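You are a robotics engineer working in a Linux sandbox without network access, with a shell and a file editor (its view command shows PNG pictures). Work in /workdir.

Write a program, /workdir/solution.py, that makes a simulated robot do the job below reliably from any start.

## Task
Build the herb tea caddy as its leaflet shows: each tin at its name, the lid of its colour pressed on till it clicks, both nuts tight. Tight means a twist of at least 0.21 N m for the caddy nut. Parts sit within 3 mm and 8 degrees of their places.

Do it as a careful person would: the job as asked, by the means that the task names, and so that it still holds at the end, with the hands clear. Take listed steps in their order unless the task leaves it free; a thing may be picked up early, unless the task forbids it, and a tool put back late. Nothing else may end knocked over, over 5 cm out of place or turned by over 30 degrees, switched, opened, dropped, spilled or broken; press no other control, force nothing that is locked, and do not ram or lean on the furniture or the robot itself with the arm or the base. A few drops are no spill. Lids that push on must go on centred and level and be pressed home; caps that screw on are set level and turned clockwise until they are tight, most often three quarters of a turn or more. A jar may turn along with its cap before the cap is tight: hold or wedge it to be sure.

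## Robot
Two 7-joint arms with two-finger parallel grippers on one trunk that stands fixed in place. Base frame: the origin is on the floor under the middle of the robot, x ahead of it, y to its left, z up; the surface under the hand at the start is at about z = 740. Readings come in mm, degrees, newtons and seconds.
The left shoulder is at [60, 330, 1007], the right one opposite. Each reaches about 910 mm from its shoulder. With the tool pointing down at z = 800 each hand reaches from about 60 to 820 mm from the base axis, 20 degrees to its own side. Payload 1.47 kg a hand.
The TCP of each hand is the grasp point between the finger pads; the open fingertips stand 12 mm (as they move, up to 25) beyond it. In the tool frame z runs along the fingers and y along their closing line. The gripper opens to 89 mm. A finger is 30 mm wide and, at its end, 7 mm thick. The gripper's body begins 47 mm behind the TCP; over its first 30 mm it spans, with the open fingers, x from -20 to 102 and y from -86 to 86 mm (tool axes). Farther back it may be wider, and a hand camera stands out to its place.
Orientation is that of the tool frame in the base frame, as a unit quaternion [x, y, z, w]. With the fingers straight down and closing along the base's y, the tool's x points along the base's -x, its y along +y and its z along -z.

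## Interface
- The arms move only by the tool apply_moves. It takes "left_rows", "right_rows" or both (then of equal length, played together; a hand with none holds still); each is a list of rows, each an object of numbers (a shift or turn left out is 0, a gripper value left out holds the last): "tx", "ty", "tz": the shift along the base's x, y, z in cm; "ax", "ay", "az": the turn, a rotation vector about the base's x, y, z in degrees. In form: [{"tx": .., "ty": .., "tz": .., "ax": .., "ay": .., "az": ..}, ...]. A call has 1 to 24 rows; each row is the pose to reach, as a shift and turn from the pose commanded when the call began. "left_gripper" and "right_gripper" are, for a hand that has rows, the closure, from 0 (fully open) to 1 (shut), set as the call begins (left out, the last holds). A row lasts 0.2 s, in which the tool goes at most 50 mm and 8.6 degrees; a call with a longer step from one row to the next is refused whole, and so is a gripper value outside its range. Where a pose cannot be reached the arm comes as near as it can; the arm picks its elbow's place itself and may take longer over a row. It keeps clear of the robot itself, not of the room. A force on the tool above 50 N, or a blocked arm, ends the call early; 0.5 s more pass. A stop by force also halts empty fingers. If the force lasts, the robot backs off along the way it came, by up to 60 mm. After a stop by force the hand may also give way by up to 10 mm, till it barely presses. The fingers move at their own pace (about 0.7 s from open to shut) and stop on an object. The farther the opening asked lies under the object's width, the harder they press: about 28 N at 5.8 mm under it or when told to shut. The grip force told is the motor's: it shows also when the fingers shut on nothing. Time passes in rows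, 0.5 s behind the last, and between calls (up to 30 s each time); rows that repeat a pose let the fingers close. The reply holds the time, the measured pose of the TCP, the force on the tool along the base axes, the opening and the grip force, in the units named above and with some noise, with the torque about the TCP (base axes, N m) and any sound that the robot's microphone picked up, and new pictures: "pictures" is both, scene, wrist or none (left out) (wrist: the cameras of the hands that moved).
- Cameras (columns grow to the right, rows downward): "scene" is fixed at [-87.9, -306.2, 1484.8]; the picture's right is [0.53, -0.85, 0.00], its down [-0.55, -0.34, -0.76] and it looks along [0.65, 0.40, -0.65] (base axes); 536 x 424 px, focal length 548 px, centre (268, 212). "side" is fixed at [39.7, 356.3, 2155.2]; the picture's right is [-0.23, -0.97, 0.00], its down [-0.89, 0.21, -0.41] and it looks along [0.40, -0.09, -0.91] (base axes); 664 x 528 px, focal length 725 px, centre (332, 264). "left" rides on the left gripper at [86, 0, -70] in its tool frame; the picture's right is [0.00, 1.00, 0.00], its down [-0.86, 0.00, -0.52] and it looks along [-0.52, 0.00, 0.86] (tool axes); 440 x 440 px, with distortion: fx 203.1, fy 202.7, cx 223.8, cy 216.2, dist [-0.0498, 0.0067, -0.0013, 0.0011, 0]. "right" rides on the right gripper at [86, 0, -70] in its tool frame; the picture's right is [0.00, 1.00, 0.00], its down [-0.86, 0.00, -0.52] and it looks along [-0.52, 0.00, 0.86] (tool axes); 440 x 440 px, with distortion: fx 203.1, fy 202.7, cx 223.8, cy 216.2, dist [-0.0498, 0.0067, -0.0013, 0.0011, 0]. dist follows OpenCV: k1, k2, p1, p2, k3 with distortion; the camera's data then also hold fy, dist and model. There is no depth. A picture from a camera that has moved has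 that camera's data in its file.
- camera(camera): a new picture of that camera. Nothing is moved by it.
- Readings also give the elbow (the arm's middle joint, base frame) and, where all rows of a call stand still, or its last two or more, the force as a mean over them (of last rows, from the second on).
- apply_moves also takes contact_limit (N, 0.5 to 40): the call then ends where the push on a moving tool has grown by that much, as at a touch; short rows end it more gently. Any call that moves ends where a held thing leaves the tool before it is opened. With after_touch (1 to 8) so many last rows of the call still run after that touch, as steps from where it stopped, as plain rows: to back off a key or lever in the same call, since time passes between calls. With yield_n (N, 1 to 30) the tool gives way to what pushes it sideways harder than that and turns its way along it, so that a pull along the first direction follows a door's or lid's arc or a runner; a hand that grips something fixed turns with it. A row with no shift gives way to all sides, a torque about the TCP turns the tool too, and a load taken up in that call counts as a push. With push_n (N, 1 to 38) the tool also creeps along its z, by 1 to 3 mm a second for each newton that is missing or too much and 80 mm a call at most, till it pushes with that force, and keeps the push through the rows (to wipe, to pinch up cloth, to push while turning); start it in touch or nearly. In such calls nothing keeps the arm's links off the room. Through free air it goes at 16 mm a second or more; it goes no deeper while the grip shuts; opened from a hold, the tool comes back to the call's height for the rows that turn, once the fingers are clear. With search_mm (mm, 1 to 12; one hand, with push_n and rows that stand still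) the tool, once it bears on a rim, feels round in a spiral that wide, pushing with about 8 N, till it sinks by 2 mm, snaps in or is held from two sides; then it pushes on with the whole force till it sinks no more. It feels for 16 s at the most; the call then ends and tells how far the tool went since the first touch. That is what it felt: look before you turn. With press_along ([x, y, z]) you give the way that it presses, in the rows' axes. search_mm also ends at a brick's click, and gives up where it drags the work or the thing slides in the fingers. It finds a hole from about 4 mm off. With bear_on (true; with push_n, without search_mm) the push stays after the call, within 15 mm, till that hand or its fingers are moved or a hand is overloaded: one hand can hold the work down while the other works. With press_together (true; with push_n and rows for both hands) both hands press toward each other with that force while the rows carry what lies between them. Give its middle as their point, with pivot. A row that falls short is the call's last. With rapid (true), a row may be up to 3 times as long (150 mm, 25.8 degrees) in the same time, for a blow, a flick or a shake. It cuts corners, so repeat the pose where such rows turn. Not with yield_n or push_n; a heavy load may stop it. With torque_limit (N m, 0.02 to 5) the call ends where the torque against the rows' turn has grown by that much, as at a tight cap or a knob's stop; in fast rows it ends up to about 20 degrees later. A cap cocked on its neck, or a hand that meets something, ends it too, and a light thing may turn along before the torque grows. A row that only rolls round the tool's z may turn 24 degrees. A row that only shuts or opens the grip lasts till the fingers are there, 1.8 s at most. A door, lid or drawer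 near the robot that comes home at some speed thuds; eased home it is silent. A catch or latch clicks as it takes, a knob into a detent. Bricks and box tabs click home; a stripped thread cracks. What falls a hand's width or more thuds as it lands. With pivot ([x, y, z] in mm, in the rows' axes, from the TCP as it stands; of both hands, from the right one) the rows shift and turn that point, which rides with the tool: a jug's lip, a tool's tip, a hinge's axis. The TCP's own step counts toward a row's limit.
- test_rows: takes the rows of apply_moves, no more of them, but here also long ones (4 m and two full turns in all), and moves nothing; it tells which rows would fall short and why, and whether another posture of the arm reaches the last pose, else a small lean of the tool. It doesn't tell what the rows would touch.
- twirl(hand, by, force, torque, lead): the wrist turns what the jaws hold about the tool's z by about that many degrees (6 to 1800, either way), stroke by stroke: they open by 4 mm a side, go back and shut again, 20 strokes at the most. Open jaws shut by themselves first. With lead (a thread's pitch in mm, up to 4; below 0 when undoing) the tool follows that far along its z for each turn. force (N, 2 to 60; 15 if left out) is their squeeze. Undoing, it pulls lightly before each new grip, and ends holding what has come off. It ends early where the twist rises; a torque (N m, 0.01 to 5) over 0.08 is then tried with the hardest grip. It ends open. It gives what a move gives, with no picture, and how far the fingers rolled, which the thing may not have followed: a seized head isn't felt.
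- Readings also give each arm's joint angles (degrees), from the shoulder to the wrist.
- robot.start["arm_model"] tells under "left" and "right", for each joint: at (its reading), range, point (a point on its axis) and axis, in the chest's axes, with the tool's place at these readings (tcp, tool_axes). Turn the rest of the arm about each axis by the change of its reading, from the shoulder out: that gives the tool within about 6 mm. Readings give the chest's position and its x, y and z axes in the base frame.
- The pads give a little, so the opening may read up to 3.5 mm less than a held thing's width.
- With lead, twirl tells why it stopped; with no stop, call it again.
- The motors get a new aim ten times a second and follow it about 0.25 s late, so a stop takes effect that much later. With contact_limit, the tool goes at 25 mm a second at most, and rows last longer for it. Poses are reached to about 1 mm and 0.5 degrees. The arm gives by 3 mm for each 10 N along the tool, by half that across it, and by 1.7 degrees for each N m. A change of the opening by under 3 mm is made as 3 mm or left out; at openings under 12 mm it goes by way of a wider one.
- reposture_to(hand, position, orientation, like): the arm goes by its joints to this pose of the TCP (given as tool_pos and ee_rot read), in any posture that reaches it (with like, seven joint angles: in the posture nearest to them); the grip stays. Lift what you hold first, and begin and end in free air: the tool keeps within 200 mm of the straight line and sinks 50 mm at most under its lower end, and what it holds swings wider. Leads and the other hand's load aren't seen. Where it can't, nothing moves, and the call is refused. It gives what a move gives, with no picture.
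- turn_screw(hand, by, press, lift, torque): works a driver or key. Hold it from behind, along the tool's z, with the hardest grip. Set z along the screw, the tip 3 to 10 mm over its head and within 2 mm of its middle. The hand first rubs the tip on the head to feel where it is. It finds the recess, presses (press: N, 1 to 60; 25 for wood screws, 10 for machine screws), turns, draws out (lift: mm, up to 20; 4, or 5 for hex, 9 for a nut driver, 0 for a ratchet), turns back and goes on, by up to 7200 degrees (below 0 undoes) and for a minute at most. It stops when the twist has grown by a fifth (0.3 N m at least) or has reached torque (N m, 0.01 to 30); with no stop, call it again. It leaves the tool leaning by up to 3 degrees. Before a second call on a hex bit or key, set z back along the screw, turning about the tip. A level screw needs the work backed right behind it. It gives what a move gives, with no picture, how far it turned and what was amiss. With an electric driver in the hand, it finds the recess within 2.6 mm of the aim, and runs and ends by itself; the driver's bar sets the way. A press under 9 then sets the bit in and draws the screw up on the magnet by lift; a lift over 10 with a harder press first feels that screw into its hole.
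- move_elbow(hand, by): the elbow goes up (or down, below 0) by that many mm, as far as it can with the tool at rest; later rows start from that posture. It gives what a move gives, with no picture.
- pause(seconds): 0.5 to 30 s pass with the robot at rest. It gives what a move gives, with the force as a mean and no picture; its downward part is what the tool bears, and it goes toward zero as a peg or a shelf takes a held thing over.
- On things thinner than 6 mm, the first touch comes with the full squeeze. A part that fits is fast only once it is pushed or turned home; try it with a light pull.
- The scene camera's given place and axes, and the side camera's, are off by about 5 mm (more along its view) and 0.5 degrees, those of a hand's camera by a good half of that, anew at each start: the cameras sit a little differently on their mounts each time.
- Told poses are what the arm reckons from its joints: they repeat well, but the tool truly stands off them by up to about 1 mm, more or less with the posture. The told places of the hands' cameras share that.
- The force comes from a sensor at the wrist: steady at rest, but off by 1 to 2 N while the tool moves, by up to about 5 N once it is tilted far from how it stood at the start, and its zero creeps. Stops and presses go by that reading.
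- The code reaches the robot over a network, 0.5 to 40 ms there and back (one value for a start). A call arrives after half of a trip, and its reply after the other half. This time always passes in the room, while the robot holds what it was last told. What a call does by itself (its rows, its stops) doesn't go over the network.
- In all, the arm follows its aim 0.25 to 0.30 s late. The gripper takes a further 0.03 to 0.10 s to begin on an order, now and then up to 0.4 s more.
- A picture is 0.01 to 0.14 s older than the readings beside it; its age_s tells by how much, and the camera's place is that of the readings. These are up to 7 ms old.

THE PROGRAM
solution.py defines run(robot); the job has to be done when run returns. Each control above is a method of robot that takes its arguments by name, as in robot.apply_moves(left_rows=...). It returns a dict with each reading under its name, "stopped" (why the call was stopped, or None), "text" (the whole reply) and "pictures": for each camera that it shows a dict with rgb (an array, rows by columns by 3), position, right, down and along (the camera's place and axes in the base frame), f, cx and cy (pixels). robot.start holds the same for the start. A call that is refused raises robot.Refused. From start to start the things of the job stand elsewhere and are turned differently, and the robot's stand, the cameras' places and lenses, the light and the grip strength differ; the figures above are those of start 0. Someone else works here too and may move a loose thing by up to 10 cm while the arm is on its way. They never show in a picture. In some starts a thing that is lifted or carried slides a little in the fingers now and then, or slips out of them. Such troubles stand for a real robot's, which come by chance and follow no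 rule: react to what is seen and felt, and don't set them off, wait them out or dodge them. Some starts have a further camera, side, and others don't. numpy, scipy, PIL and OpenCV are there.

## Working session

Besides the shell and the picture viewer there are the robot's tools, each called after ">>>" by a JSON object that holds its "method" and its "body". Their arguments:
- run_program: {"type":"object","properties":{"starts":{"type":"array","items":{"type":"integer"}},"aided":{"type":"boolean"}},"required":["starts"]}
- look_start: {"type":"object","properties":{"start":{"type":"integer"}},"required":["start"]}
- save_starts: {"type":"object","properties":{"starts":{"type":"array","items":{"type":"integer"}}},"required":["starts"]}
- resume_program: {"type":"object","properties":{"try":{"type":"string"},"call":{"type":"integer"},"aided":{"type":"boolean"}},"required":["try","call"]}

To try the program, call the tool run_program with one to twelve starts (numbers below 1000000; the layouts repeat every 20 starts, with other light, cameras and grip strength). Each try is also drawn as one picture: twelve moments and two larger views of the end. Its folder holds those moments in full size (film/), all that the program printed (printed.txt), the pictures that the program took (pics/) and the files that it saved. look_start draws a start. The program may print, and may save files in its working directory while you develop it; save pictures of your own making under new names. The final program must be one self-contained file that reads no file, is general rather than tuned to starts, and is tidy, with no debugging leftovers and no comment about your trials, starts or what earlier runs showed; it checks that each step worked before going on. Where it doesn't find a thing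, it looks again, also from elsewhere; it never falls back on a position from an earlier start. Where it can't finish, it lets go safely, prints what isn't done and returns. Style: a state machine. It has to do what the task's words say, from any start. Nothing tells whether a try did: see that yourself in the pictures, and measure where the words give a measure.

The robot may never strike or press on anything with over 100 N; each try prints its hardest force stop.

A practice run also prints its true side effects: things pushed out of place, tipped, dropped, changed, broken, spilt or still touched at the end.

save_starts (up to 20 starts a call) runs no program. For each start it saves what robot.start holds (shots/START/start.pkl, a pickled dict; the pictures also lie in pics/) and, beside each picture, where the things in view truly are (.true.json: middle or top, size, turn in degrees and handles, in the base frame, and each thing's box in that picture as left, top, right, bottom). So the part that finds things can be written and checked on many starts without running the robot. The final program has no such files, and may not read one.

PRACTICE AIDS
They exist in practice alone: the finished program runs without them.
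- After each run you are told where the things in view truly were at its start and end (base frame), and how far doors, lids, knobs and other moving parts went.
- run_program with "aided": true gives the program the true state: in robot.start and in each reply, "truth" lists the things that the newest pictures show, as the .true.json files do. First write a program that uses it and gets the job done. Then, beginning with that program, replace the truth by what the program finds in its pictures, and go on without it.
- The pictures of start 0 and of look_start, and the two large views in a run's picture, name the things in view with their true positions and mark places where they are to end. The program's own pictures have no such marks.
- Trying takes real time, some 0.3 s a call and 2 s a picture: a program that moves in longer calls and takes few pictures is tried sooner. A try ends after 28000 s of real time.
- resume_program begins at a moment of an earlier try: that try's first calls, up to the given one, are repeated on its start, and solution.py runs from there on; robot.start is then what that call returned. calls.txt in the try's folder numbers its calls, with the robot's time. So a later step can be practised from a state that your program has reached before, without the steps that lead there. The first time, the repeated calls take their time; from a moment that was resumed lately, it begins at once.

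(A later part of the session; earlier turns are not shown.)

>>> {"method": "run_program", "body": {"starts": [160,161,162,163,164,165,166,167]}}

```text
start 160: the program ran to its end; ended at 1370 s after 763 calls; force stops 0; side effects: none; picture: runs/046_start160/film.png
truly, at the start (base frame, mm): herb caddy box middle [554.0, 237.0, 774.0], turned 18.0 degrees; long divider middle [547.0, 523.0, 767.0], turned -89.0 degrees; cross divider middle [626.0, 596.0, 767.0], turned -89.0 degrees; cross divider middle [628.0, 452.0, 767.0], turned -89.0 degrees; chamomile tin middle [705.0, -182.0, 779.0], turned -90.0 degrees; mint tin middle [769.0, -91.0, 774.0], turned 3.0 degrees; horchata tin middle [695.0, -31.0, 779.0], turned 87.0 degrees; aniseed tin middle [620.0, -254.0, 770.0], turned -97.0 degrees; guayusa tin middle [623.0, -100.0, 779.0], turned -90.0 degrees; verbena tin middle [608.0, 13.0, 779.0], turned 14.0 degrees; caddy handle middle [751.0, 571.0, 786.0], turned -114.0 degrees; yellow tin lid middle [471.0, -243.0, 753.0], turned -107.0 degrees; green tin lid middle [465.0, -100.0, 756.0], turned -90.0 degrees; pink tin lid middle [465.0, -18.0, 756.0], turned -90.0 degrees; blue tin lid middle [543.0, -182.0, 756.0], turned -90.0 degrees; purple tin lid middle [543.0, -100.0, 756.0], turned -90.0 degrees
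truly, at the end (base frame, mm): herb caddy box middle [553.0, 239.0, 774.0], turned 18.0 degrees; long divider middle [553.0, 239.0, 770.0], turned -162.0 degrees; cross divider middle [582.0, 248.0, 770.0], turned 108.0 degrees; cross divider middle [525.0, 230.0, 770.0], turned 108.0 degrees; chamomile tin middle [487.0, 249.0, 782.0], turned -11.0 degrees; mint tin middle [544.0, 268.0, 782.0], turned 91.0 degrees; horchata tin middle [601.0, 286.0, 782.0], turned 135.0 degrees; aniseed tin middle [506.0, 191.0, 782.0], turned -156.0 degrees; guayusa tin middle [563.0, 211.0, 782.0], turned -71.0 degrees; verbena tin middle [619.0, 228.0, 782.0], turned -27.0 degrees; caddy handle middle [552.0, 239.0, 831.0], turned -162.0 degrees; yellow tin lid middle [487.0, 249.0, 811.0], turned 17.0 degrees; green tin lid middle [544.0, 268.0, 811.0], turned -27.0 degrees; pink tin lid middle [601.0, 286.0, 811.0], turned -102.0 degrees; blue tin lid middle [506.0, 191.0, 811.0], turned 2.0 degrees; purple tin lid middle [563.0, 211.0, 811.0], turned 18.0 degrees
                                                                                                                                                                                                                                                                                                                                                                                                                                                                                                                                                                                                                                                                                                                                                                                                                                                                                                                                                                                                                                                                                                                                                                                                                                                                                                                                                                            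                                                                                                                                                                                                                                                                                                                                                                                                                                                                                                                                                                                                                                                                                                                                                                                                                                                                                                                                                                                                        
J [ 42.3  62.2  27.7 161.9  21.4  85.6 117.5] rss 403 MB
SUMMARY calls 763 pics 125 clock 1370 cpu 135 searches 1; skipped None; miss None; not done []; troubles ['green tin/locate: it is not where it was']

start 161: the program ran to its end; ended at 1340 s after 768 calls; force stops 0; side effects: none; picture: runs/046_start161/film.png
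truly, at the start (base frame, mm): herb caddy box middle [559.0, 239.0, 774.0], turned -166.0 degrees; long divider middle [537.0, 510.0, 767.0], turned -88.0 degrees; cross divider middle [615.0, 585.0, 767.0], turned -88.0 degrees; cross divider middle [620.0, 441.0, 767.0], turned -88.0 degrees; chamomile tin middle [730.0, -195.0, 779.0], turned -49.0 degrees; mint tin middle [783.0, -93.0, 770.0], turned 167.0 degrees; horchata tin middle [688.0, -40.0, 779.0], turned -163.0 degrees; aniseed tin middle [642.0, -215.0, 779.0], turned -60.0 degrees; guayusa tin middle [623.0, -100.0, 779.0], turned -90.0 degrees; verbena tin middle [623.0, -18.0, 779.0], turned -90.0 degrees; caddy handle middle [702.0, 517.0, 790.0], turned -88.0 degrees; yellow tin lid middle [465.0, -243.0, 753.0], turned -74.0 degrees; green tin lid middle [465.0, -100.0, 756.0], turned -90.0 degrees; pink tin lid middle [465.0, -18.0, 756.0], turned -90.0 degrees; blue tin lid middle [544.0, -257.0, 747.0], turned 5.0 degrees; purple tin lid middle [543.0, -100.0, 756.0], turned -90.0 degrees
truly, at the end (base frame, mm): herb caddy box middle [558.0, 241.0, 774.0], turned -166.0 degrees; long divider middle [558.0, 240.0, 770.0], turned -166.0 degrees; cross divider middle [528.0, 234.0, 770.0], turned 104.0 degrees; cross divider middle [587.0, 247.0, 770.0], turned 104.0 degrees; chamomile tin middle [623.0, 226.0, 782.0], turned 24.0 degrees; mint tin middle [565.0, 211.0, 782.0], turned -136.0 degrees; horchata tin middle [506.0, 197.0, 782.0], turned -150.0 degrees; aniseed tin middle [610.0, 285.0, 782.0], turned 57.0 degrees; guayusa tin middle [550.0, 269.0, 782.0], turned -76.0 degrees; verbena tin middle [493.0, 254.0, 782.0], turned -137.0 degrees; caddy handle middle [558.0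, 241.0, 831.0], turned -166.0 degrees; yellow tin lid middle [623.0, 226.0, 811.0], turned 73.0 degrees; green tin lid middle [565.0, 211.0, 811.0], turned -32.0 degrees; pink tin lid middle [506.0, 197.0, 811.0], turned -121.0 degrees; blue tin lid middle [610.0, 285.0, 811.0], turned 155.0 degrees; purple tin lid middle [550.0, 269.0, 811.0], turned -31.0 degrees
                                                                                                                                                                                                                                                                                                                                                                                                                                                                                                                                                                                                                                                                                                                                                                                                                                                                                                                                                                                                                                                                                                                                                                                                                                                                                                                                                                                                                                                                                                                                                                                                                                                                                                                                                                                                                                                                                                                                                                                                                                                                                                               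                                                                                                                                                                                                                                                                                                              
J [ 42.1  61.   28.4 161.7  25.7  85.2 117.7] rss 393 MB
SUMMARY calls 768 pics 125 clock 1340 cpu 98 searches 0; skipped None; miss None; not done []; troubles None

start 162: the program ran to its end; ended at 1442 s after 833 calls; force stops 0; side effects: none; picture: runs/046_start162/film.png
truly, at the start (base frame, mm): herb caddy box middle [630.0, 115.0, 774.0], turned 15.0 degrees; long divider middle [590.0, 410.0, 767.0], turned -90.0 degrees; cross divider middle [670.0, 482.0, 767.0], turned -90.0 degrees; cross divider middle [670.0, 338.0, 767.0], turned -90.0 degrees; chamomile tin middle [779.0, -295.0, 779.0], turned 134.0 degrees; mint tin middle [816.0, -190.0, 774.0], turned -44.0 degrees; horchata tin middle [755.0, -118.0, 779.0], turned -90.0 degrees; aniseed tin middle [693.0, -305.0, 779.0], turned 36.0 degrees; guayusa tin middle [682.0, -225.0, 779.0], turned -144.0 degrees; verbena tin middle [673.0, -118.0, 779.0], turned -90.0 degrees; caddy handle middle [789.0, 494.0, 781.0], turned -48.0 degrees; yellow tin lid middle [468.0, -331.0, 752.0], turned 1.0 degrees; green tin lid middle [515.0, -200.0, 756.0], turned -90.0 degrees; pink tin lid middle [515.0, -118.0, 756.0], turned -90.0 degrees; blue tin lid middle [582.0, -336.0, 754.0], turned 85.0 degrees; purple tin lid middle [593.0, -200.0, 756.0], turned -90.0 degrees
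truly, at the end (base frame, mm): herb caddy box middle [623.0, 116.0, 774.0], turned 21.0 degrees; long divider middle [623.0, 116.0, 770.0], turned -159.0 degrees; cross divider middle [651.0, 127.0, 770.0], turned 111.0 degrees; cross divider middle [595.0, 105.0, 770.0], turned 111.0 degrees; chamomile tin middle [557.0, 123.0, 782.0], turned -172.0 degrees; mint tin middle [613.0, 144.0, 782.0], turned 36.0 degrees; horchata tin middle [668.0, 164.0, 782.0], turned -39.0 degrees; aniseed tin middle [578.0, 65.0, 782.0], turned 74.0 degrees; guayusa tin middle [635.0, 88.0, 782.0], turned 160.0 degrees; verbena tin middle [690.0, 109.0, 782.0], turned -145.0 degrees; caddy handle middle [622.0, 116.0, 831.0], turned 21.0 degrees; yellow tin lid middle [557.0, 123.0, 811.0], turned 175.0 degrees; green tin lid middle [613.0, 144.0, 811.0], turned -25.0 degrees; pink tin lid middle [668.0, 164.0, 811.0], turned -114.0 degrees; blue tin lid middle [578.0, 65.0, 811.0], turned -178.0 degrees; purple tin lid middle [635.0, 88.0, 811.0], turned 20.0 degrees
                                                                                                                                                                                                                                                                                                                                                                                                                                                                                                                                                                                                                                                                                                                                                                                                                                                                                                                                                                                                                                                                                                                                                                                                                                                                                                                                                                              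                                                                                                                                                                                                                                                                                                                                                                                                                                                                                                                                                                                                                                                                                                                                                                                                                                                                                                                                                                                           
J [ 53.9  69.   61.1 161.7  40.   87.2 116.9] rss 406 MB
SUMMARY calls 833 pics 141 clock 1442 cpu 117 searches 1; skipped None; miss None; not done []; troubles ['long divider/aim: the long divider left the fingers']

start 163: the program ran to its end; ended at 1346 s after 752 calls; force stops 0; side effects: none; picture: runs/046_start163/film.png
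truly, at the start (base frame, mm): herb caddy box middle [557.0, 243.0, 774.0], turned 169.0 degrees; long divider middle [530.0, 509.0, 767.0], turned -91.0 degrees; cross divider middle [611.0, 580.0, 767.0], turned -91.0 degrees; cross divider middle [609.0, 436.0, 767.0], turned -91.0 degrees; chamomile tin middle [767.0, -189.0, 774.0], turned -6.0 degrees; mint tin middle [762.0, -96.0, 775.0], turned -127.0 degrees; horchata tin middle [728.0, 16.0, 779.0], turned 92.0 degrees; aniseed tin middle [623.0, -160.0, 779.0], turned 176.0 degrees; guayusa tin middle [623.0, -100.0, 779.0], turned -90.0 degrees; verbena tin middle [623.0, -18.0, 779.0], turned -90.0 degrees; caddy handle middle [722.0, 578.0, 781.0], turned 114.0 degrees; yellow tin lid middle [410.0, -222.0, 752.0], turned 58.0 degrees; green tin lid middle [465.0, -131.0, 756.0], turned 22.0 degrees; pink tin lid middle [465.0, -18.0, 756.0], turned -90.0 degrees; blue tin lid middle [546.0, -226.0, 756.0], turned 155.0 degrees; purple tin lid middle [543.0, -100.0, 756.0], turned -90.0 degrees
truly, at the end (base frame, mm): herb caddy box middle [556.0, 245.0, 774.0], turned 169.0 degrees; long divider middle [557.0, 245.0, 770.0], turned 169.0 degrees; cross divider middle [527.0, 250.0, 770.0], turned -101.0 degrees; cross divider middle [586.0, 239.0, 770.0], turned -101.0 degrees; chamomile tin middle [611.0, 204.0, 782.0], turned 55.0 degrees; mint tin middle [551.0, 216.0, 782.0], turned -78.0 degrees; horchata tin middle [491.0, 226.0, 782.0], turned 155.0 degrees; aniseed tin middle [622.0, 264.0, 782.0], turned 176.0 degrees; guayusa tin middle [562.0, 275.0, 782.0], turned -84.0 degrees; verbena tin middle [503.0, 286.0, 782.0], turned 4.0 degrees; caddy handle middle [557.0, 245.0,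 831.0], turned 169.0 degrees; yellow tin lid middle [611.0, 204.0, 811.0], turned 30.0 degrees; green tin lid middle [551.0, 216.0, 811.0], turned 71.0 degrees; pink tin lid middle [491.0, 226.0, 811.0], turned -146.0 degrees; blue tin lid middle [622.0, 264.0, 811.0], turned -155.0 degrees; purple tin lid middle [562.0, 275.0, 811.0], turned -86.0 degrees
                                                                                                                                                                                                                                                                                                                                                                                                                                                                                                                                                                                                                                                                                                                                                                                                                                                                                                                                                                                                                                                                                                                                                                                                                                                                                                                                                                                                                                                                                                                                                                                                                                                                                                                                                                                                                                                                                                                                                                                                                                                                                                                        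                                                                                                                                                                                                                                                                                                     
J [ 63.9  66.7  27.9 161.9  19.8  85.7 117.5] rss 385 MB
SUMMARY calls 752 pics 116 clock 1346 cpu 98 searches 0; skipped None; miss None; not done []; troubles None

start 164: the program ran to its end; ended at 1285 s after 719 calls; force stops 0; side effects: none; picture: runs/046_start164/film.png
truly, at the start (base frame, mm): herb caddy box middle [553.0, 211.0, 774.0], turned 171.0 degrees; long divider middle [539.0, 565.0, 767.0], turned -92.0 degrees; cross divider middle [621.0, 634.0, 767.0], turned -92.0 degrees; cross divider middle [617.0, 490.0, 767.0], turned -92.0 degrees; chamomile tin middle [705.0, -132.0, 779.0], turned -90.0 degrees; mint tin middle [779.0, -67.0, 770.0], turned -38.0 degrees; horchata tin middle [705.0, 32.0, 779.0], turned -90.0 degrees; aniseed tin middle [623.0, -132.0, 779.0], turned -90.0 degrees; guayusa tin middle [623.0, -50.0, 779.0], turned -90.0 degrees; verbena tin middle [627.0, 55.0, 779.0], turned 92.0 degrees; caddy handle middle [713.0, 624.0, 786.0], turned -75.0 degrees; yellow tin lid middle [421.0, -200.0, 751.0], turned -127.0 degrees; green tin lid middle [465.0, -50.0, 756.0], turned -90.0 degrees; pink tin lid middle [465.0, 32.0, 756.0], turned -90.0 degrees; blue tin lid middle [545.0, -165.0, 756.0], turned -143.0 degrees; purple tin lid middle [545.0, -75.0, 756.0], turned -24.0 degrees
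truly, at the end (base frame, mm): herb caddy box middle [553.0, 213.0, 774.0], turned 171.0 degrees; long divider middle [553.0, 212.0, 770.0], turned 171.0 degrees; cross divider middle [523.0, 217.0, 770.0], turned 81.0 degrees; cross divider middle [583.0, 207.0, 770.0], turned 81.0 degrees; chamomile tin middle [608.0, 173.0, 782.0], turned -70.0 degrees; mint tin middle [548.0, 182.0, 782.0], turned -19.0 degrees; horchata tin middle [489.0, 191.0, 782.0], turned -38.0 degrees; aniseed tin middle [619.0, 233.0, 782.0], turned -99.0 degrees; guayusa tin middle [558.0, 242.0, 782.0], turned -113.0 degrees; verbena tin middle [498.0, 252.0, 782.0], turned -174.0 degrees; caddy handle middle [552.0, 213.0, 831.0], turned 171.0 degrees; yellow tin lid middle [608.0, 173.0, 811.0], turned -32.0 degrees; green tin lid middle [548.0, 182.0, 811.0], turned 19.0 degrees; pink tin lid middle [489.0, 191.0, 811.0], turned -113.0 degrees; blue tin lid middle [619.0, 233.0, 811.0], turned -92.0 degrees; purple tin lid middle [558.0, 242.0, 811.0], turned 26.0 degrees
                                                                                                                                                                                                                                                                                                                                                                                                                                                                                                                                                                                                                                                                                                                                                                                                                                                                                                                                                                                                                                                                                                                                                                                                                                                                                                                                                                           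                                                                                                                                                                                                                                                                                                                                                                                                                                                                                                                                                                                                                                                                                                                                                                                                                                                                                                                                                                                                                                                 
J [ 44.3  72.3  29.6 161.7  29.7  85.9 117.1] rss 394 MB
SUMMARY calls 719 pics 114 clock 1285 cpu 104 searches 0; skipped None; miss None; not done []; troubles None

start 165: the program ran to its end; ended at 1397 s after 788 calls; force stops 0; side effects: none; picture: runs/046_start165/film.png
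truly, at the start (base frame, mm): herb caddy box middle [575.0, 186.0, 774.0], turned 153.0 degrees; long divider middle [533.0, 510.0, 767.0], turned -90.0 degrees; cross divider middle [613.0, 581.0, 767.0], turned -90.0 degrees; cross divider middle [612.0, 437.0, 767.0], turned -90.0 degrees; chamomile tin middle [786.0, -178.0, 763.0], turned -84.0 degrees; mint tin middle [737.0, -103.0, 779.0], turned -134.0 degrees; horchata tin middle [705.0, -18.0, 779.0], turned -90.0 degrees; aniseed tin middle [623.0, -213.0, 779.0], turned -91.0 degrees; guayusa tin middle [623.0, -100.0, 779.0], turned -90.0 degrees; verbena tin middle [638.0, -5.0, 779.0], turned -60.0 degrees; caddy handle middle [698.0, 509.0, 790.0], turned -90.0 degrees; yellow tin lid middle [425.0, -243.0, 752.0], turned -64.0 degrees; green tin lid middle [465.0, -100.0, 756.0], turned -90.0 degrees; pink tin lid middle [465.0, -18.0, 756.0], turned -90.0 degrees; blue tin lid middle [553.0, -218.0, 756.0], turned -104.0 degrees; purple tin lid middle [543.0, -100.0, 756.0], turned -90.0 degrees
truly, at the end (base frame, mm): herb caddy box middle [575.0, 186.0, 774.0], turned 154.0 degrees; long divider middle [575.0, 186.0, 770.0], turned 154.0 degrees; cross divider middle [548.0, 199.0, 770.0], turned -116.0 degrees; cross divider middle [602.0, 173.0, 770.0], turned -116.0 degrees; chamomile tin middle [615.0, 133.0, 782.0], turned -20.0 degrees; mint tin middle [562.0, 160.0, 782.0], turned -100.0 degrees; horchata tin middle [507.0, 186.0, 782.0], turned -41.0 degrees; aniseed tin middle [643.0, 185.0, 782.0], turned -26.0 degrees; guayusa tin middle [589.0, 213.0, 782.0], turned -133.0 degrees; verbena tin middle [534.0, 240.0, 782.0], turned 6.0 degrees; caddy handle middle [575.0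, 186.0, 831.0], turned 154.0 degrees; yellow tin lid middle [615.0, 133.0, 811.0], turned 16.0 degrees; green tin lid middle [562.0, 160.0, 811.0], turned -85.0 degrees; pink tin lid middle [507.0, 186.0, 811.0], turned -147.0 degrees; blue tin lid middle [643.0, 185.0, 811.0], turned 36.0 degrees; purple tin lid middle [589.0, 213.0, 811.0], turned -100.0 degrees
                                                                                                                                                                                                                                                                                                                                                                                                                                                                                                                                                                                                                                                                                                                                                                                                                                                                                                                                                                                                                                                                                                                                                                                                                                                                                                                                                                                                                                                                                                                                                                                                                                                                                                                                                                                                                                                                                                                                                                                                                                                                                                                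                                                                                                                                                                                                                                                              
J [ 99.8  66.4  70.9 161.8 100.   92.2 159.1] rss 393 MB
SUMMARY calls 788 pics 128 clock 1397 cpu 110 searches 1; skipped None; miss None; not done []; troubles ['green lid/lift: the green lid left the fingers']

start 166: the program ran to its end; ended at 1392 s after 776 calls; force stops 0; side effects: none; picture: runs/046_start166/film.png
truly, at the start (base frame, mm): herb caddy box middle [612.0, 166.0, 774.0], turned -15.0 degrees; long divider middle [590.0, 510.0, 767.0], turned -90.0 degrees; cross divider middle [670.0, 582.0, 767.0], turned -90.0 degrees; cross divider middle [670.0, 438.0, 767.0], turned -90.0 degrees; chamomile tin middle [830.0, -181.0, 770.0], turned -95.0 degrees; mint tin middle [834.0, -60.0, 770.0], turned 107.0 degrees; horchata tin middle [755.0, -18.0, 779.0], turned -90.0 degrees; aniseed tin middle [667.0, -270.0, 763.0], turned -179.0 degrees; guayusa tin middle [663.0, -111.0, 779.0], turned -135.0 degrees; verbena tin middle [685.0, -3.0, 779.0], turned 96.0 degrees; caddy handle middle [755.0, 587.0, 786.0], turned -70.0 degrees; yellow tin lid middle [515.0, -182.0, 756.0], turned -90.0 degrees; green tin lid middle [515.0, -100.0, 756.0], turned -90.0 degrees; pink tin lid middle [515.0, -18.0, 756.0], turned -90.0 degrees; blue tin lid middle [593.0, -182.0, 756.0], turned -90.0 degrees; purple tin lid middle [593.0, -100.0, 756.0], turned -90.0 degrees
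truly, at the end (base frame, mm): herb caddy box middle [612.0, 167.0, 774.0], turned -15.0 degrees; long divider middle [612.0, 167.0, 770.0], turned 165.0 degrees; cross divider middle [583.0, 175.0, 770.0], turned 75.0 degrees; cross divider middle [641.0, 159.0, 770.0], turned 75.0 degrees; chamomile tin middle [561.0, 212.0, 782.0], turned -6.0 degrees; mint tin middle [619.0, 196.0, 782.0], turned 98.0 degrees; horchata tin middle [677.0, 181.0, 782.0], turned -76.0 degrees; aniseed tin middle [546.0, 154.0, 782.0], turned 62.0 degrees; guayusa tin middle [604.0, 139.0, 782.0], turned -76.0 degrees; verbena tin middle [663.0, 122.0, 782.0], turned 154.0 degrees; caddy handle middle [611.0, 168.0, 831.0], turned 165.0 degrees; yellow tin lid middle [561.0, 212.0, 811.0], turned -119.0 degrees; green tin lid middle [619.0, 196.0, 811.0], turned -30.0 degrees; pink tin lid middle [677.0, 181.0, 811.0], turned -59.0 degrees; blue tin lid middle [546.0, 154.0, 811.0], turned -30.0 degrees; purple tin lid middle [604.0, 139.0, 811.0], turned -151.0 degrees
                                                                                                                                                                                                                                                                                                                                                                                                                                                                                                                                                                                                                                                                                                                                                                                                                                                                                                                                                                                                                                                                                                                                                                                                                                                                                                                                                                             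                                                                                                                                                                                                                                                                                                                                                                                                                                                                                                                                                                                                                                                                                                                                                                                                                                                                                                                                                                                                       
J [ 68.5  69.8  35.2 161.5 152.2  87.2 147.8] rss 403 MB
SUMMARY calls 776 pics 129 clock 1392 cpu 147 searches 1; skipped None; miss None; not done []; troubles ['green tin/locate: it is not where it was']

start 167: the program ran to its end; ended at 1317 s after 730 calls; force stops 0; side effects: none; picture: runs/046_start167/film.png
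truly, at the start (base frame, mm): herb caddy box middle [623.0, 293.0, 774.0], turned -89.0 degrees; long divider middle [586.0, 608.0, 767.0], turned -92.0 degrees; cross divider middle [669.0, 677.0, 767.0], turned -92.0 degrees; cross divider middle [663.0, 533.0, 767.0], turned -92.0 degrees; chamomile tin middle [757.0, -92.0, 779.0], turned 96.0 degrees; mint tin middle [818.0, 4.0, 770.0], turned 64.0 degrees; horchata tin middle [775.0, 100.0, 779.0], turned -81.0 degrees; aniseed tin middle [673.0, -82.0, 779.0], turned -90.0 degrees; guayusa tin middle [673.0, 0.0, 779.0], turned -90.0 degrees; verbena tin middle [695.0, 80.0, 779.0], turned 166.0 degrees; caddy handle middle [716.0, 630.0, 790.0], turned 94.0 degrees; yellow tin lid middle [509.0, -71.0, 756.0], turned 160.0 degrees; green tin lid middle [515.0, 0.0, 756.0], turned -90.0 degrees; pink tin lid middle [515.0, 82.0, 756.0], turned -90.0 degrees; blue tin lid middle [551.0, -164.0, 747.0], turned 97.0 degrees; purple tin lid middle [593.0, 0.0, 756.0], turned -90.0 degrees
truly, at the end (base frame, mm): herb caddy box middle [620.0, 292.0, 774.0], turned -89.0 degrees; long divider middle [621.0, 292.0, 770.0], turned 91.0 degrees; cross divider middle [621.0, 262.0, 770.0], turned -180.0 degrees; cross divider middle [621.0, 322.0, 770.0], turned -179.0 degrees; chamomile tin middle [649.0, 353.0, 782.0], turned -143.0 degrees; mint tin middle [650.0, 292.0, 782.0], turned -11.0 degrees; horchata tin middle [651.0, 232.0, 782.0], turned -64.0 degrees; aniseed tin middle [590.0, 351.0, 782.0], turned -104.0 degrees; guayusa tin middle [590.0, 291.0, 782.0], turned -110.0 degrees; verbena tin middle [592.0, 232.0, 782.0], turned -179.0 degrees; caddy handle middle [621.0, 292.0, 831.0], turned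 -89.0 degrees; yellow tin lid middle [649.0, 353.0, 811.0], turned -35.0 degrees; green tin lid middle [650.0, 292.0, 811.0], turned -135.0 degrees; pink tin lid middle [651.0, 232.0, 811.0], turned -104.0 degrees; blue tin lid middle [590.0, 351.0, 811.0], turned -142.0 degrees; purple tin lid middle [590.0, 291.0, 811.0], turned -179.0 degrees
                                                                                                                                                                                                                                                                                                                                                                                                                                                                                                                                                                                                                                                                                                                                                                                                                                                                                                                                                                                                                                                                                                                                                                                                                                                                                                                                                                                                                                                                                                                                                                                                                                                                                                                                                                                                                                                                                                                                                                                                                                                                                                                                   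                                                                                                                                                                                                                                                
J [114.   71.2 160.  161.4  63.6  88.5 124.8] rss 397 MB
SUMMARY calls 730 pics 123 clock 1317 cpu 122 searches 1; skipped None; miss None; not done []; troubles ['purple tin/locate: it is not where it was']
```

```bash
cd /workdir; cat dev/chk.py; python dev/chk.py <<'E'
160 553 239 18 | 487 249 544 268 601 286 506 191 563 211 619 228 | 552 239
161 558 241 -166 | 623 226 565 211 506 197 610 285 550 269 493 254 | 558 241
162 623 116 21 | 557 123 613 144 668 164 578 65 635 88 690 109 | 622 116
163 556 245 169 | 611 204 551 216 491 226 622 264 562 275 503 286 | 557 245
164 553 213 171 | 608 173 548 182 489 191 619 233 558 242 498 252 | 552 213
165 575 186 154 | 615 133 562 160 507 186 643 185 589 213 534 240 | 575 186
166 612 167 -15 | 561 212 619 196 677 181 546 154 604 139 663 122 | 611 168
167 620 292 -89 | 649 353 650 292 651 232 590 351 590 291 592 232 | 621 292
E
for s in 160 161 162 163 164 165 166 167; do echo $s snaps $(grep -c "snap" runs/046_start$s/printed.txt) tight $(grep -c "rose to the torque" runs/046_start$s/printed.txt) $(grep -a "caddy is built\|Not done" runs/046_start$s/printed.txt); done
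```

```text
"""python dev/chk.py  <<< lines: tag bx by yaw | yellow green pink blue purple orange (x y each) | handle x y"""
import sys, math, numpy as np
C=[(-60,30),(0,30),(60,30),(-60,-30),(0,-30),(60,-30)]
for l in sys.stdin:
    w=l.replace('|',' ').replace(',',' ').split()
    if not w: continue
    v=list(map(float,w[1:])); b=np.array(v[:2]); a=math.radians(v[2]); R=np.array([[math.cos(a),-math.sin(a)],[math.sin(a),math.cos(a)]])
    d=[np.linalg.norm(np.array(v[3+2*i:5+2*i])-b-R@C[i]) for i in range(6)]
    print(w[0],' '.join('%.1f'%x for x in d),'handle %.1f'%np.linalg.norm(np.array(v[15:17])-b) if len(v)>15 else '')
160 0.3 0.5 0.2 1.2 0.9 1.1 handle 1.0
161 0.6 0.9 1.1 1.1 1.3 1.7 handle 0.0
162 0.9 0.8 1.5 1.5 1.2 0.5 handle 1.0
163 1.8 0.9 1.1 1.7 0.6 0.2 handle 1.0
164 1.1 1.4 1.8 2.1 0.7 0.4 handle 1.0
165 0.8 1.0 1.1 1.9 0.8 0.8 handle 0.0
166 0.9 0.8 0.9 0.5 1.0 0.9 handle 1.4
167 0.5 0.5 0.5 1.1 0.5 1.1 handle 1.0
160 snaps 6 tight 2 The caddy is built.
161 snaps 6 tight 1 The caddy is built.
162 snaps 6 tight 2 The caddy is built.
163 snaps 6 tight 0 The caddy is built.
164 snaps 6 tight 2 The caddy is built.
165 snaps 6 tight 1 The caddy is built.
166 snaps 6 tight 2 The caddy is built.
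167 snaps 6 tight 2 The caddy is built.
```

View /workdir/runs/046_start162/film.png

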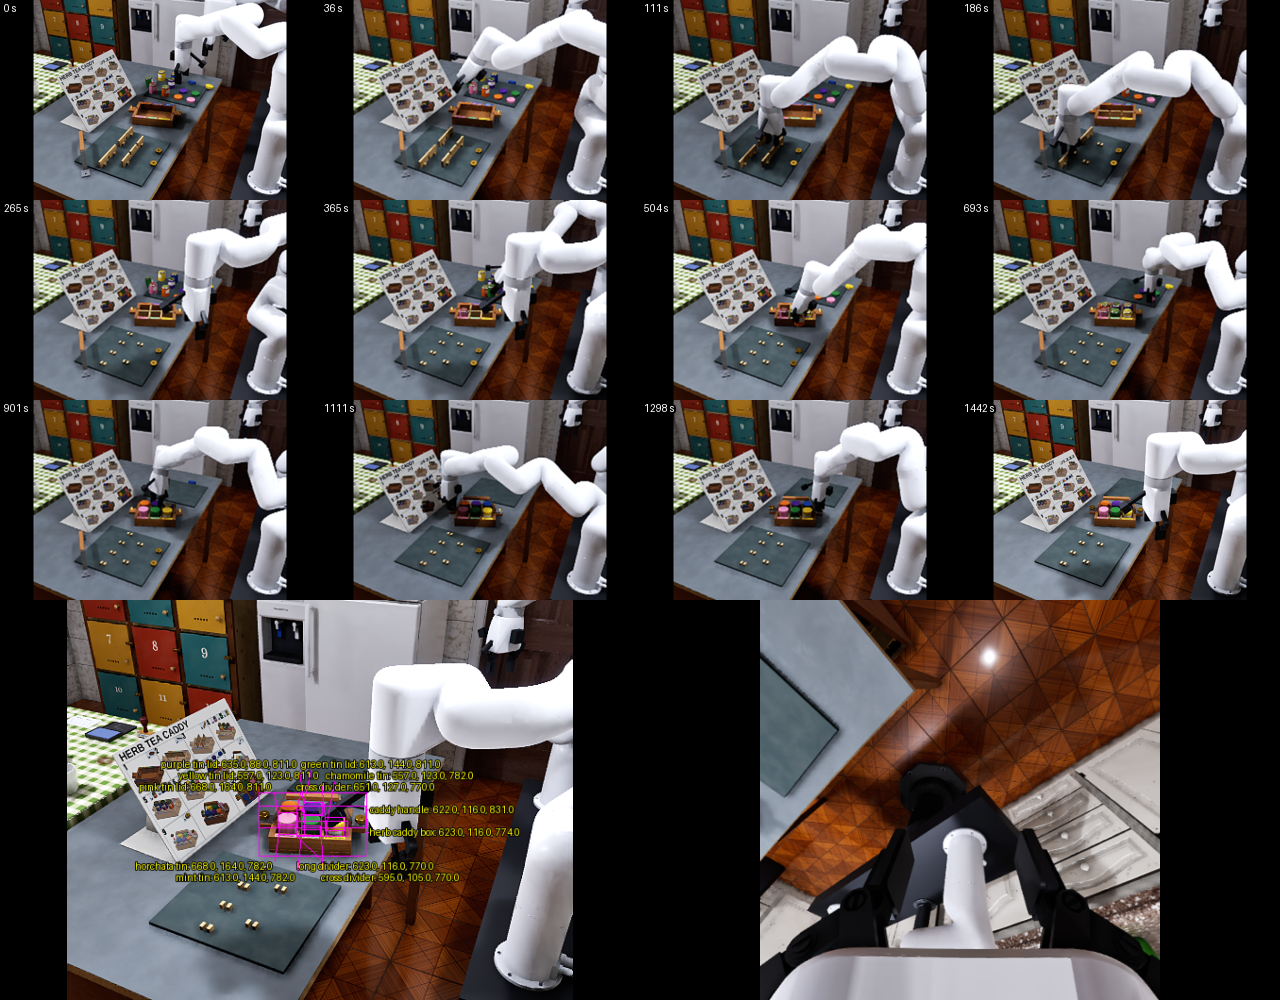

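```bash
cd /workdir; for s in 161 163 165; do echo == $s; grep -a -n -B16 "RELEASE: .* nut" runs/046_start$s/printed.txt | cut -c1-330; done
```

```text
== 161
997-      #645 l n0 {'hand': 'left', 'by': 20, 'force': 40, 'torque': 0.3} -> [438.4 212.1 825.4|8.9/0.1] F[0.0, 0.0, 0.5] T0.02 g40.7/0 fingers rolled: 20.0|strokes: 2
998-      #646 l n4 {'left_gripper': 0.61} -> [438.4 212.1 825.4|41.2/0.1] F[-0.1, 0.1, 0.6] T0.02 g33.8/0 
999-      #647 l n5 {'torque_limit': 0.3, 'left_gripper': 1.0} -> [438.2 211.8 824.7|25.4/0.2] F[-0.9, -0.3, 0.5] T-0.02 g27.4/28 stopped in row 5 (left hand): the torque grew by the amount asked; the commanded pose is now the measured one
1000-      #648 l n3 {'left_gripper': 0.61} -> [438.7 212.1 826.2|27.4/0.2] F[0.0, 0.0, 0.3] T0.03 g34.6/0 
1001-      #649 l n0 {'hand': 'left', 'by': 20, 'force': 40, 'torque': 0.3} -> [438.9 212.2 826.0|7.5/0.2] F[-0.2, 0.1, 0.5] T0.02 g40.7/0 fingers rolled: 20.0|strokes: 1
1002-      #650 l n4 {'left_gripper': 0.61} -> [438.1 212.1 825.3|41.1/0.2] F[-0.2, 0.4, 0.4] T0.03 g33.8/0 
1003-      #651 l n5 {'torque_limit': 0.3, 'left_gripper': 1.0} -> [438.2 212.1 824.8|26.1/0.2] F[-0.2, -0.3, 0.2] T-0.01 g27.4/28 stopped in row 5 (left hand): the torque grew by the amount asked; the commanded pose is now the measured one
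1004-      #652 l n3 {'left_gripper': 0.61} -> [438.1 212.1 826.0|27.1/0.2] F[0.0, 0.1, 0.3] T0.03 g34.6/0 
1005-      #653 l n0 {'hand': 'left', 'by': 20, 'force': 40, 'torque': 0.3} -> [439.0 212.2 825.2|7.5/0.3] F[-0.2, 0.2, 0.6] T0.02 g40.7/0 fingers rolled: 20.0|strokes: 1
1006-      #654 l n4 {'left_gripper': 0.61} -> [438.0 211.9 825.0|40.4/0.3] F[-0.2, 0.2, 0.5] T0.01 g33.8/0 
1007-      #655 l n5 {'torque_limit': 0.3, 'left_gripper': 1.0} -> [437.9 212.2 824.5|-12.7/0.4] F[-0.1, 0.1, 0.7] T0.37 g27.7/28 
1008-      #656 l n5 {'left_gripper': 0.61} -> [438.1 211.6 825.4|27.1/0.3] F[-0.1, 0.0, 0.5] T0.02 g34.6/0 
1009-      #657 l n0 {'hand': 'left', 'by': 20, 'force': 40, 'torque': 0.3} -> [438.3 211.9 825.3|7.2/0.4] F[-0.2, 0.2, 0.5] T0.03 g40.7/0 fingers rolled: 20.0|strokes: 1
1010-      #658 l n4 {'left_gripper': 0.61} -> [437.9 212.0 825.0|40.9/0.0] F[-0.2, -0.1, 0.5] T0.02 g33.8/0 
1011-      #659 l n5 {'torque_limit': 0.3, 'left_gripper': 1.0} -> [438.3 212.3 824.4|24.7/0.2] F[0.2, -0.2, 0.5] T-0.07 g27.4/27 stopped in row 5 (left hand): the torque grew by the amount asked; the commanded pose is now the measured one
1012-      #660 l n3 {'left_gripper': 0.61} -> [437.7 212.4 825.3|27.2/0.0] F[-0.1, 0.3, 0.3] T0.02 g34.6/0 
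1013:  RELEASE: first nut  (call 660, pic 118, clock 1139, cpu 97)
--
1116-      #748 l n5 {'left_gripper': 0.61} -> [676.8 269.7 824.5|40.1/0.3] F[0.1, -0.1, 0.5] T0.02 g33.8/0 
1117-      #749 l n5 {'torque_limit': 0.3, 'left_gripper': 1.0} -> [676.5 269.6 824.2|-14.4/0.2] F[-1.0, 0.4, 2.8] T0.12 g27.0/28 
1118-      #750 l n5 {'left_gripper': 0.61} -> [676.4 269.7 825.5|39.4/0.4] F[0.0, -0.2, 0.5] T0.02 g33.8/0 
1119-      #751 l n5 {'torque_limit': 0.3, 'left_gripper': 1.0} -> [676.6 270.0 825.4|-14.6/0.1] F[-0.4, -0.1, 3.0] T0.08 g28.1/28 
1120-      #752 l n5 {'left_gripper': 0.61} -> [676.9 269.1 824.8|40.0/0.2] F[0.0, -0.1, 0.2] T0.03 g33.8/0 
1121-      #753 l n5 {'torque_limit': 0.3, 'left_gripper': 1.0} -> [677.0 269.7 825.3|-14.6/0.3] F[-0.6, -0.2, 2.9] T0.05 g27.0/28 
1122-      #754 l n5 {'left_gripper': 0.61} -> [677.1 269.8 825.8|39.8/0.1] F[-0.3, -0.3, 0.3] T0.04 g33.8/0 
1123-      #755 l n5 {'torque_limit': 0.3, 'left_gripper': 1.0} -> [677.1 269.6 825.5|-14.5/0.2] F[-0.5, 0.0, 3.4] T-0.01 g28.1/28 
1124-      #756 l n5 {'left_gripper': 0.61} -> [677.3 269.2 825.6|39.8/0.3] F[-0.2, -0.2, 0.0] T0.04 g33.8/0 
1125-      #757 l n5 {'torque_limit': 0.3, 'left_gripper': 1.0} -> [676.8 269.7 825.1|-14.6/0.2] F[-1.1, -0.2, 3.0] T0.01 g27.0/28 
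1126-      #758 l n5 {'left_gripper': 0.61} -> [676.6 270.5 825.2|39.6/0.3] F[0.0, -0.1, 0.4] T0.02 g33.8/0 
1127-      #759 l n5 {'torque_limit': 0.3, 'left_gripper': 1.0} -> [677.0 270.1 825.1|-14.4/0.3] F[-0.6, -0.2, 3.2] T0.05 g28.1/28 
1128-      #760 l n5 {'left_gripper': 0.61} -> [677.6 270.9 825.0|39.9/0.2] F[-0.2, 0.4, -0.1] T0.03 g33.8/0 
1129-      #761 l n5 {'torque_limit': 0.3, 'left_gripper': 1.0} -> [677.1 269.8 825.2|-14.3/0.2] F[-1.0, 0.5, 2.9] T0.21 g27.0/28 
1130-      #762 l n5 {'left_gripper': 0.61} -> [677.1 269.4 825.4|26.2/0.2] F[-0.1, -0.1, 0.4] T0.02 g33.8/0 
1131-      #763 l n0 {'hand': 'left', 'by': 20, 'force': 40, 'torque': 0.3} -> [676.7 269.8 825.1|12.7/0.2] F[-0.1, -0.3, 0.4] T0.03 g40.7/0 fingers rolled: 1.0|strokes: 2|stopped: the twist at the wrist rose to the torque asked for
1132:  RELEASE: second nut  (call 763, pic 124, clock 1332, cpu 98)
== 163
937-      #612 l n0 {'hand': 'left', 'by': 20, 'force': 40, 'torque': 0.3} -> [436.1 267.8 825.3|-17.5/0.3] F[-0.1, 0.4, -1.2] T0.00 g41.9/0 fingers rolled: 20.0|strokes: 1
938-      #613 l n4 {'left_gripper': 0.61} -> [436.0 266.6 824.4|15.9/0.3] F[0.0, 0.3, -1.0] T0.00 g34.0/0 
939-      #614 l n5 {'torque_limit': 0.3, 'left_gripper': 1.0} -> [436.2 267.1 824.0|-37.6/0.4] F[0.0, 0.7, -0.6] T0.24 g28.1/28 
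940-      #615 l n5 {'left_gripper': 0.61} -> [435.9 267.1 825.2|2.6/0.4] F[-0.4, 0.5, -1.0] T0.00 g34.0/0 
941-      #616 l n0 {'hand': 'left', 'by': 20, 'force': 40, 'torque': 0.3} -> [436.2 267.5 825.3|-17.4/0.3] F[-0.5, 0.4, -0.8] T0.00 g41.9/0 fingers rolled: 20.0|strokes: 1
942-      #617 l n4 {'left_gripper': 0.61} -> [435.8 268.1 824.7|15.9/0.3] F[-0.1, 0.5, -1.0] T-0.01 g34.0/0 
943-      #618 l n5 {'torque_limit': 0.3, 'left_gripper': 1.0} -> [435.8 268.1 824.1|-37.9/0.1] F[-0.6, 0.3, -0.8] T0.22 g28.1/28 
944-      #619 l n5 {'left_gripper': 0.61} -> [435.8 267.6 825.1|2.2/0.1] F[-0.2, 0.5, -1.0] T0.00 g34.0/0 
945-      #620 l n0 {'hand': 'left', 'by': 20, 'force': 40, 'torque': 0.3} -> [435.8 268.0 825.2|-17.6/0.1] F[-0.4, 0.3, -1.3] T0.00 g41.9/0 fingers rolled: 20.0|strokes: 1
946-      #621 l n4 {'left_gripper': 0.61} -> [435.7 267.4 824.3|15.9/0.5] F[-0.5, 0.5, -1.3] T0.01 g34.0/0 
947-      #622 l n5 {'torque_limit': 0.3, 'left_gripper': 1.0} -> [436.8 267.4 824.1|-37.8/0.3] F[0.0, 2.4, -0.7] T0.26 g28.1/28 
948-      #623 l n5 {'left_gripper': 0.61} -> [436.7 267.4 825.4|2.4/0.3] F[-0.4, 0.6, -1.1] T0.00 g34.0/0 
949-      #624 l n0 {'hand': 'left', 'by': 20, 'force': 40, 'torque': 0.3} -> [436.4 268.1 825.6|-17.7/0.2] F[-0.5, 0.5, -1.0] T0.00 g41.9/0 fingers rolled: 20.0|strokes: 1
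950-      #625 l n4 {'left_gripper': 0.61} -> [436.4 267.4 825.2|16.2/0.1] F[-0.4, 0.6, -0.9] T0.00 g34.0/0 
951-      #626 l n5 {'torque_limit': 0.3, 'left_gripper': 1.0} -> [436.2 268.5 824.5|14.5/0.3] F[-0.1, 0.7, -1.1] T0.09 g26.7/28 stopped in row 4 (left hand): the torque grew by the amount asked; the commanded pose is now the measured one
952-      #627 l n3 {'left_gripper': 0.61} -> [436.7 266.8 825.8|1.9/0.2] F[-0.3, 0.5, -0.3] T-0.01 g34.0/0 
953:  RELEASE: first nut  (call 627, pic 110, clock 1105, cpu 96)
--
1072-      #732 l n0 {'hand': 'left', 'by': 20, 'force': 40, 'torque': 0.3} -> [677.3 221.3 824.6|-17.9/0.3] F[-0.5, 0.1, -0.8] T0.01 g40.9/0 fingers rolled: 20.0|strokes: 1
1073-      #733 l n4 {'left_gripper': 0.61} -> [676.4 220.9 825.4|16.2/0.2] F[-0.3, 0.3, -0.8] T0.00 g34.0/0 
1074-      #734 l n5 {'torque_limit': 0.3, 'left_gripper': 1.0} -> [676.9 221.4 824.8|-37.4/0.2] F[-0.5, 0.4, 1.1] T0.29 g27.7/28 
1075-      #735 l n5 {'left_gripper': 0.61} -> [675.9 221.4 825.2|2.7/0.2] F[-0.6, 0.0, -0.8] T0.00 g34.3/0 
1076-      #736 l n0 {'hand': 'left', 'by': 20, 'force': 40, 'torque': 0.3} -> [675.9 221.8 825.4|-17.5/0.1] F[-0.6, 0.1, -0.7] T0.01 g40.9/0 fingers rolled: 20.0|strokes: 1
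1077-      #737 l n4 {'left_gripper': 0.61} -> [677.5 221.0 825.1|15.9/0.2] F[-0.3, 0.0, -0.7] T0.00 g34.0/0 
1078-      #738 l n5 {'torque_limit': 0.3, 'left_gripper': 1.0} -> [677.2 221.4 824.6|-0.3/0.1] F[-0.5, 0.6, -0.8] T-0.09 g27.1/28 stopped in row 5 (left hand): the torque grew by the amount asked; the commanded pose is now the measured one
1079-      #739 l n3 {'left_gripper': 0.61} -> [677.5 221.4 825.6|2.2/0.1] F[-0.6, 0.0, -0.6] T0.00 g34.3/0 
1080-      #740 l n0 {'hand': 'left', 'by': 20, 'force': 40, 'torque': 0.3} -> [677.7 221.4 825.5|-15.7/0.3] F[-0.5, 0.3, -0.8] T0.00 g40.9/0 fingers rolled: 20.0|strokes: 2
1081-      #741 l n4 {'left_gripper': 0.61} -> [675.9 220.9 825.2|15.5/0.2] F[-0.3, 0.3, -0.8] T0.00 g34.0/0 
1082-      #742 l n5 {'torque_limit': 0.3, 'left_gripper': 1.0} -> [676.9 221.2 824.6|-1.1/0.1] F[-1.3, 0.9, -0.3] T-0.08 g27.1/28 stopped in row 5 (left hand): the torque grew by the amount asked; the commanded pose is now the measured one
1083-      #743 l n3 {'left_gripper': 0.61} -> [676.8 221.5 825.8|2.3/0.1] F[-0.5, 0.5, -0.9] T0.00 g34.3/0 
1084-      #744 l n0 {'hand': 'left', 'by': 20, 'force': 40, 'torque': 0.3} -> [677.0 221.5 825.8|-17.8/0.0] F[-0.3, 0.1, -0.9] T0.00 g40.9/0 fingers rolled: 20.0|strokes: 1
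1085-      #745 l n4 {'left_gripper': 0.61} -> [676.7 220.8 824.4|16.2/0.2] F[-0.7, 0.2, -0.9] T0.00 g34.0/0 
1086-      #746 l n5 {'torque_limit': 0.3, 'left_gripper': 1.0} -> [677.0 221.6 823.9|-1.4/0.1] F[-0.4, 0.1, -0.9] T-0.09 g27.1/27 stopped in row 5 (left hand): the torque grew by the amount asked; the commanded pose is now the measured one
1087-      #747 l n3 {'left_gripper': 0.61} -> [677.0 221.2 826.1|2.4/0.0] F[-0.5, 0.3, -0.7] T0.00 g34.3/0 
1088:  RELEASE: second nut  (call 747, pic 115, clock 1338, cpu 98)
== 165
1002-      #646 l n5 {'left_gripper': 0.61} -> [463.9 241.0 825.7|0.2/0.3] F[0.2, 0.1, 0.0] T0.02 g33.8/0 
1003-      #647 l n5 {'torque_limit': 0.3, 'left_gripper': 1.0} -> [464.1 241.1 825.5|-53.6/0.1] F[-2.1, 0.5, 4.4] T0.03 g27.0/28 
1004-      #648 l n5 {'left_gripper': 0.61} -> [464.1 241.1 825.5|0.2/0.1] F[0.3, -0.2, 0.0] T0.01 g33.8/0 
1005-      #649 l n5 {'torque_limit': 0.3, 'left_gripper': 1.0} -> [464.2 241.0 825.4|-53.7/0.1] F[-0.9, -0.1, 2.2] T0.04 g28.1/28 
1006-      #650 l n5 {'left_gripper': 0.61} -> [464.2 240.8 824.6|0.5/0.0] F[0.0, 0.1, 0.2] T0.02 g33.8/0 
1007-      #651 l n5 {'torque_limit': 0.3, 'left_gripper': 1.0} -> [464.4 241.2 824.6|-54.3/0.1] F[-0.9, 0.7, 2.9] T0.04 g27.0/28 
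1008-      #652 l n5 {'left_gripper': 0.61} -> [464.7 240.3 824.9|0.1/0.1] F[0.1, 0.3, 0.1] T0.02 g33.8/0 
1009-      #653 l n5 {'torque_limit': 0.3, 'left_gripper': 1.0} -> [464.6 241.0 824.8|-54.0/0.1] F[-0.8, 1.0, 2.8] T0.05 g28.1/28 
1010-      #654 l n5 {'left_gripper': 0.61} -> [464.6 240.9 824.8|0.5/0.1] F[-0.1, 0.0, 0.1] T0.02 g33.8/0 
1011-      #655 l n5 {'torque_limit': 0.3, 'left_gripper': 1.0} -> [464.6 240.6 825.0|-54.3/0.0] F[-0.7, 0.6, 2.7] T0.04 g27.0/28 
1012-      #656 l n5 {'left_gripper': 0.61} -> [464.4 240.7 824.8|0.2/0.1] F[-0.1, -0.3, 0.0] T0.02 g33.8/0 
1013-      #657 l n5 {'torque_limit': 0.3, 'left_gripper': 1.0} -> [464.4 240.9 824.8|-54.0/0.1] F[-0.7, 0.7, 2.6] T0.03 g28.1/28 
1014-      #658 l n5 {'left_gripper': 0.61} -> [464.3 241.0 825.1|0.5/0.1] F[0.2, -0.1, 0.2] T0.01 g33.8/0 
1015-      #659 l n5 {'torque_limit': 0.3, 'left_gripper': 1.0} -> [464.5 240.8 824.9|-45.0/0.0] F[0.6, 0.6, 0.2] T-0.11 g27.0/28 stopped in row 5 (left hand): the torque grew by the amount asked; the commanded pose is now the measured one
1016-      #660 l n4 {'left_gripper': 0.61} -> [464.5 241.0 824.8|-12.9/0.1] F[-0.1, 0.0, 0.4] T0.01 g33.8/0 
1017-      #661 l n0 {'hand': 'left', 'by': 20, 'force': 40, 'torque': 0.3} -> [464.7 241.0 824.8|-12.9/0.2] F[0.1, 0.1, 0.2] T0.02 g41.0/0 fingers rolled: 0.0|strokes: 2|stopped: the twist at the wrist rose to the torque asked for
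1018:  RELEASE: first nut  (call 661, pic 123, clock 1147, cpu 108)
--
1140-      #768 l n0 {'hand': 'left', 'by': 20, 'force': 40, 'torque': 0.3} -> [684.6 131.5 825.2|-32.3/0.1] F[0.1, 0.0, 0.1] T0.03 g42.2/0 fingers rolled: 20.0|strokes: 2
1141-      #769 l n4 {'left_gripper': 0.61} -> [685.1 130.5 825.7|0.1/0.1] F[0.2, 0.1, 0.4] T0.02 g33.8/0 
1142-      #770 l n5 {'torque_limit': 0.3, 'left_gripper': 1.0} -> [684.3 131.2 825.1|-1.9/0.2] F[0.2, -0.1, 0.0] T0.02 g27.4/28 stopped in row 4 (left hand): the torque grew by the amount asked; the commanded pose is now the measured one
1143-      #771 l n3 {'left_gripper': 0.61} -> [684.2 130.7 825.3|-13.0/0.2] F[0.3, -0.2, 0.0] T0.03 g34.6/0 
1144-      #772 l n0 {'hand': 'left', 'by': 20, 'force': 40, 'torque': 0.3} -> [684.3 131.5 825.4|-33.2/0.2] F[0.1, -0.2, -0.1] T0.03 g42.2/0 fingers rolled: 20.0|strokes: 1
1145-      #773 l n4 {'left_gripper': 0.61} -> [684.7 131.3 825.2|0.5/0.3] F[0.1, 0.1, 0.2] T0.02 g33.8/0 
1146-      #774 l n5 {'torque_limit': 0.3, 'left_gripper': 1.0} -> [684.8 130.9 824.6|-53.4/0.3] F[0.2, -0.4, 0.6] T0.21 g28.1/28 
1147-      #775 l n5 {'left_gripper': 0.61} -> [684.7 131.3 825.1|-13.1/0.3] F[0.3, 0.1, -0.1] T0.02 g33.8/0 
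1148-      #776 l n0 {'hand': 'left', 'by': 20, 'force': 40, 'torque': 0.3} -> [684.7 131.1 825.2|-33.4/0.3] F[0.1, 0.0, -0.2] T0.02 g42.2/0 fingers rolled: 20.0|strokes: 1
1149-      #777 l n4 {'left_gripper': 0.61} -> [684.1 130.8 825.2|0.6/0.3] F[0.3, -0.3, 0.1] T0.02 g33.8/0 
1150-      #778 l n5 {'torque_limit': 0.3, 'left_gripper': 1.0} -> [684.4 131.8 824.7|-53.2/0.1] F[0.0, 0.0, 0.2] T0.25 g28.1/27 
1151-      #779 l n5 {'left_gripper': 0.61} -> [684.4 130.6 825.2|-13.0/0.3] F[0.0, -0.3, 0.2] T0.04 g33.8/0 
1152-      #780 l n0 {'hand': 'left', 'by': 20, 'force': 40, 'torque': 0.3} -> [684.4 131.5 824.8|-32.8/0.3] F[0.2, -0.1, 0.0] T0.02 g42.2/0 fingers rolled: 20.0|strokes: 1
1153-      #781 l n4 {'left_gripper': 0.61} -> [683.9 130.8 825.5|0.2/0.1] F[0.3, 0.0, -0.1] T0.02 g33.8/0 
1154-      #782 l n5 {'torque_limit': 0.3, 'left_gripper': 1.0} -> [684.5 131.4 825.7|-0.9/0.1] F[-0.2, 0.2, -0.2] T0.11 g27.0/28 stopped in row 4 (left hand): the torque grew by the amount asked; the commanded pose is now the measured one
1155-      #783 l n3 {'left_gripper': 0.61} -> [684.9 130.7 825.7|-13.4/0.1] F[0.0, -0.2, 0.0] T0.03 g34.6/0 
1156:  RELEASE: second nut  (call 783, pic 127, clock 1389, cpu 109)
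```

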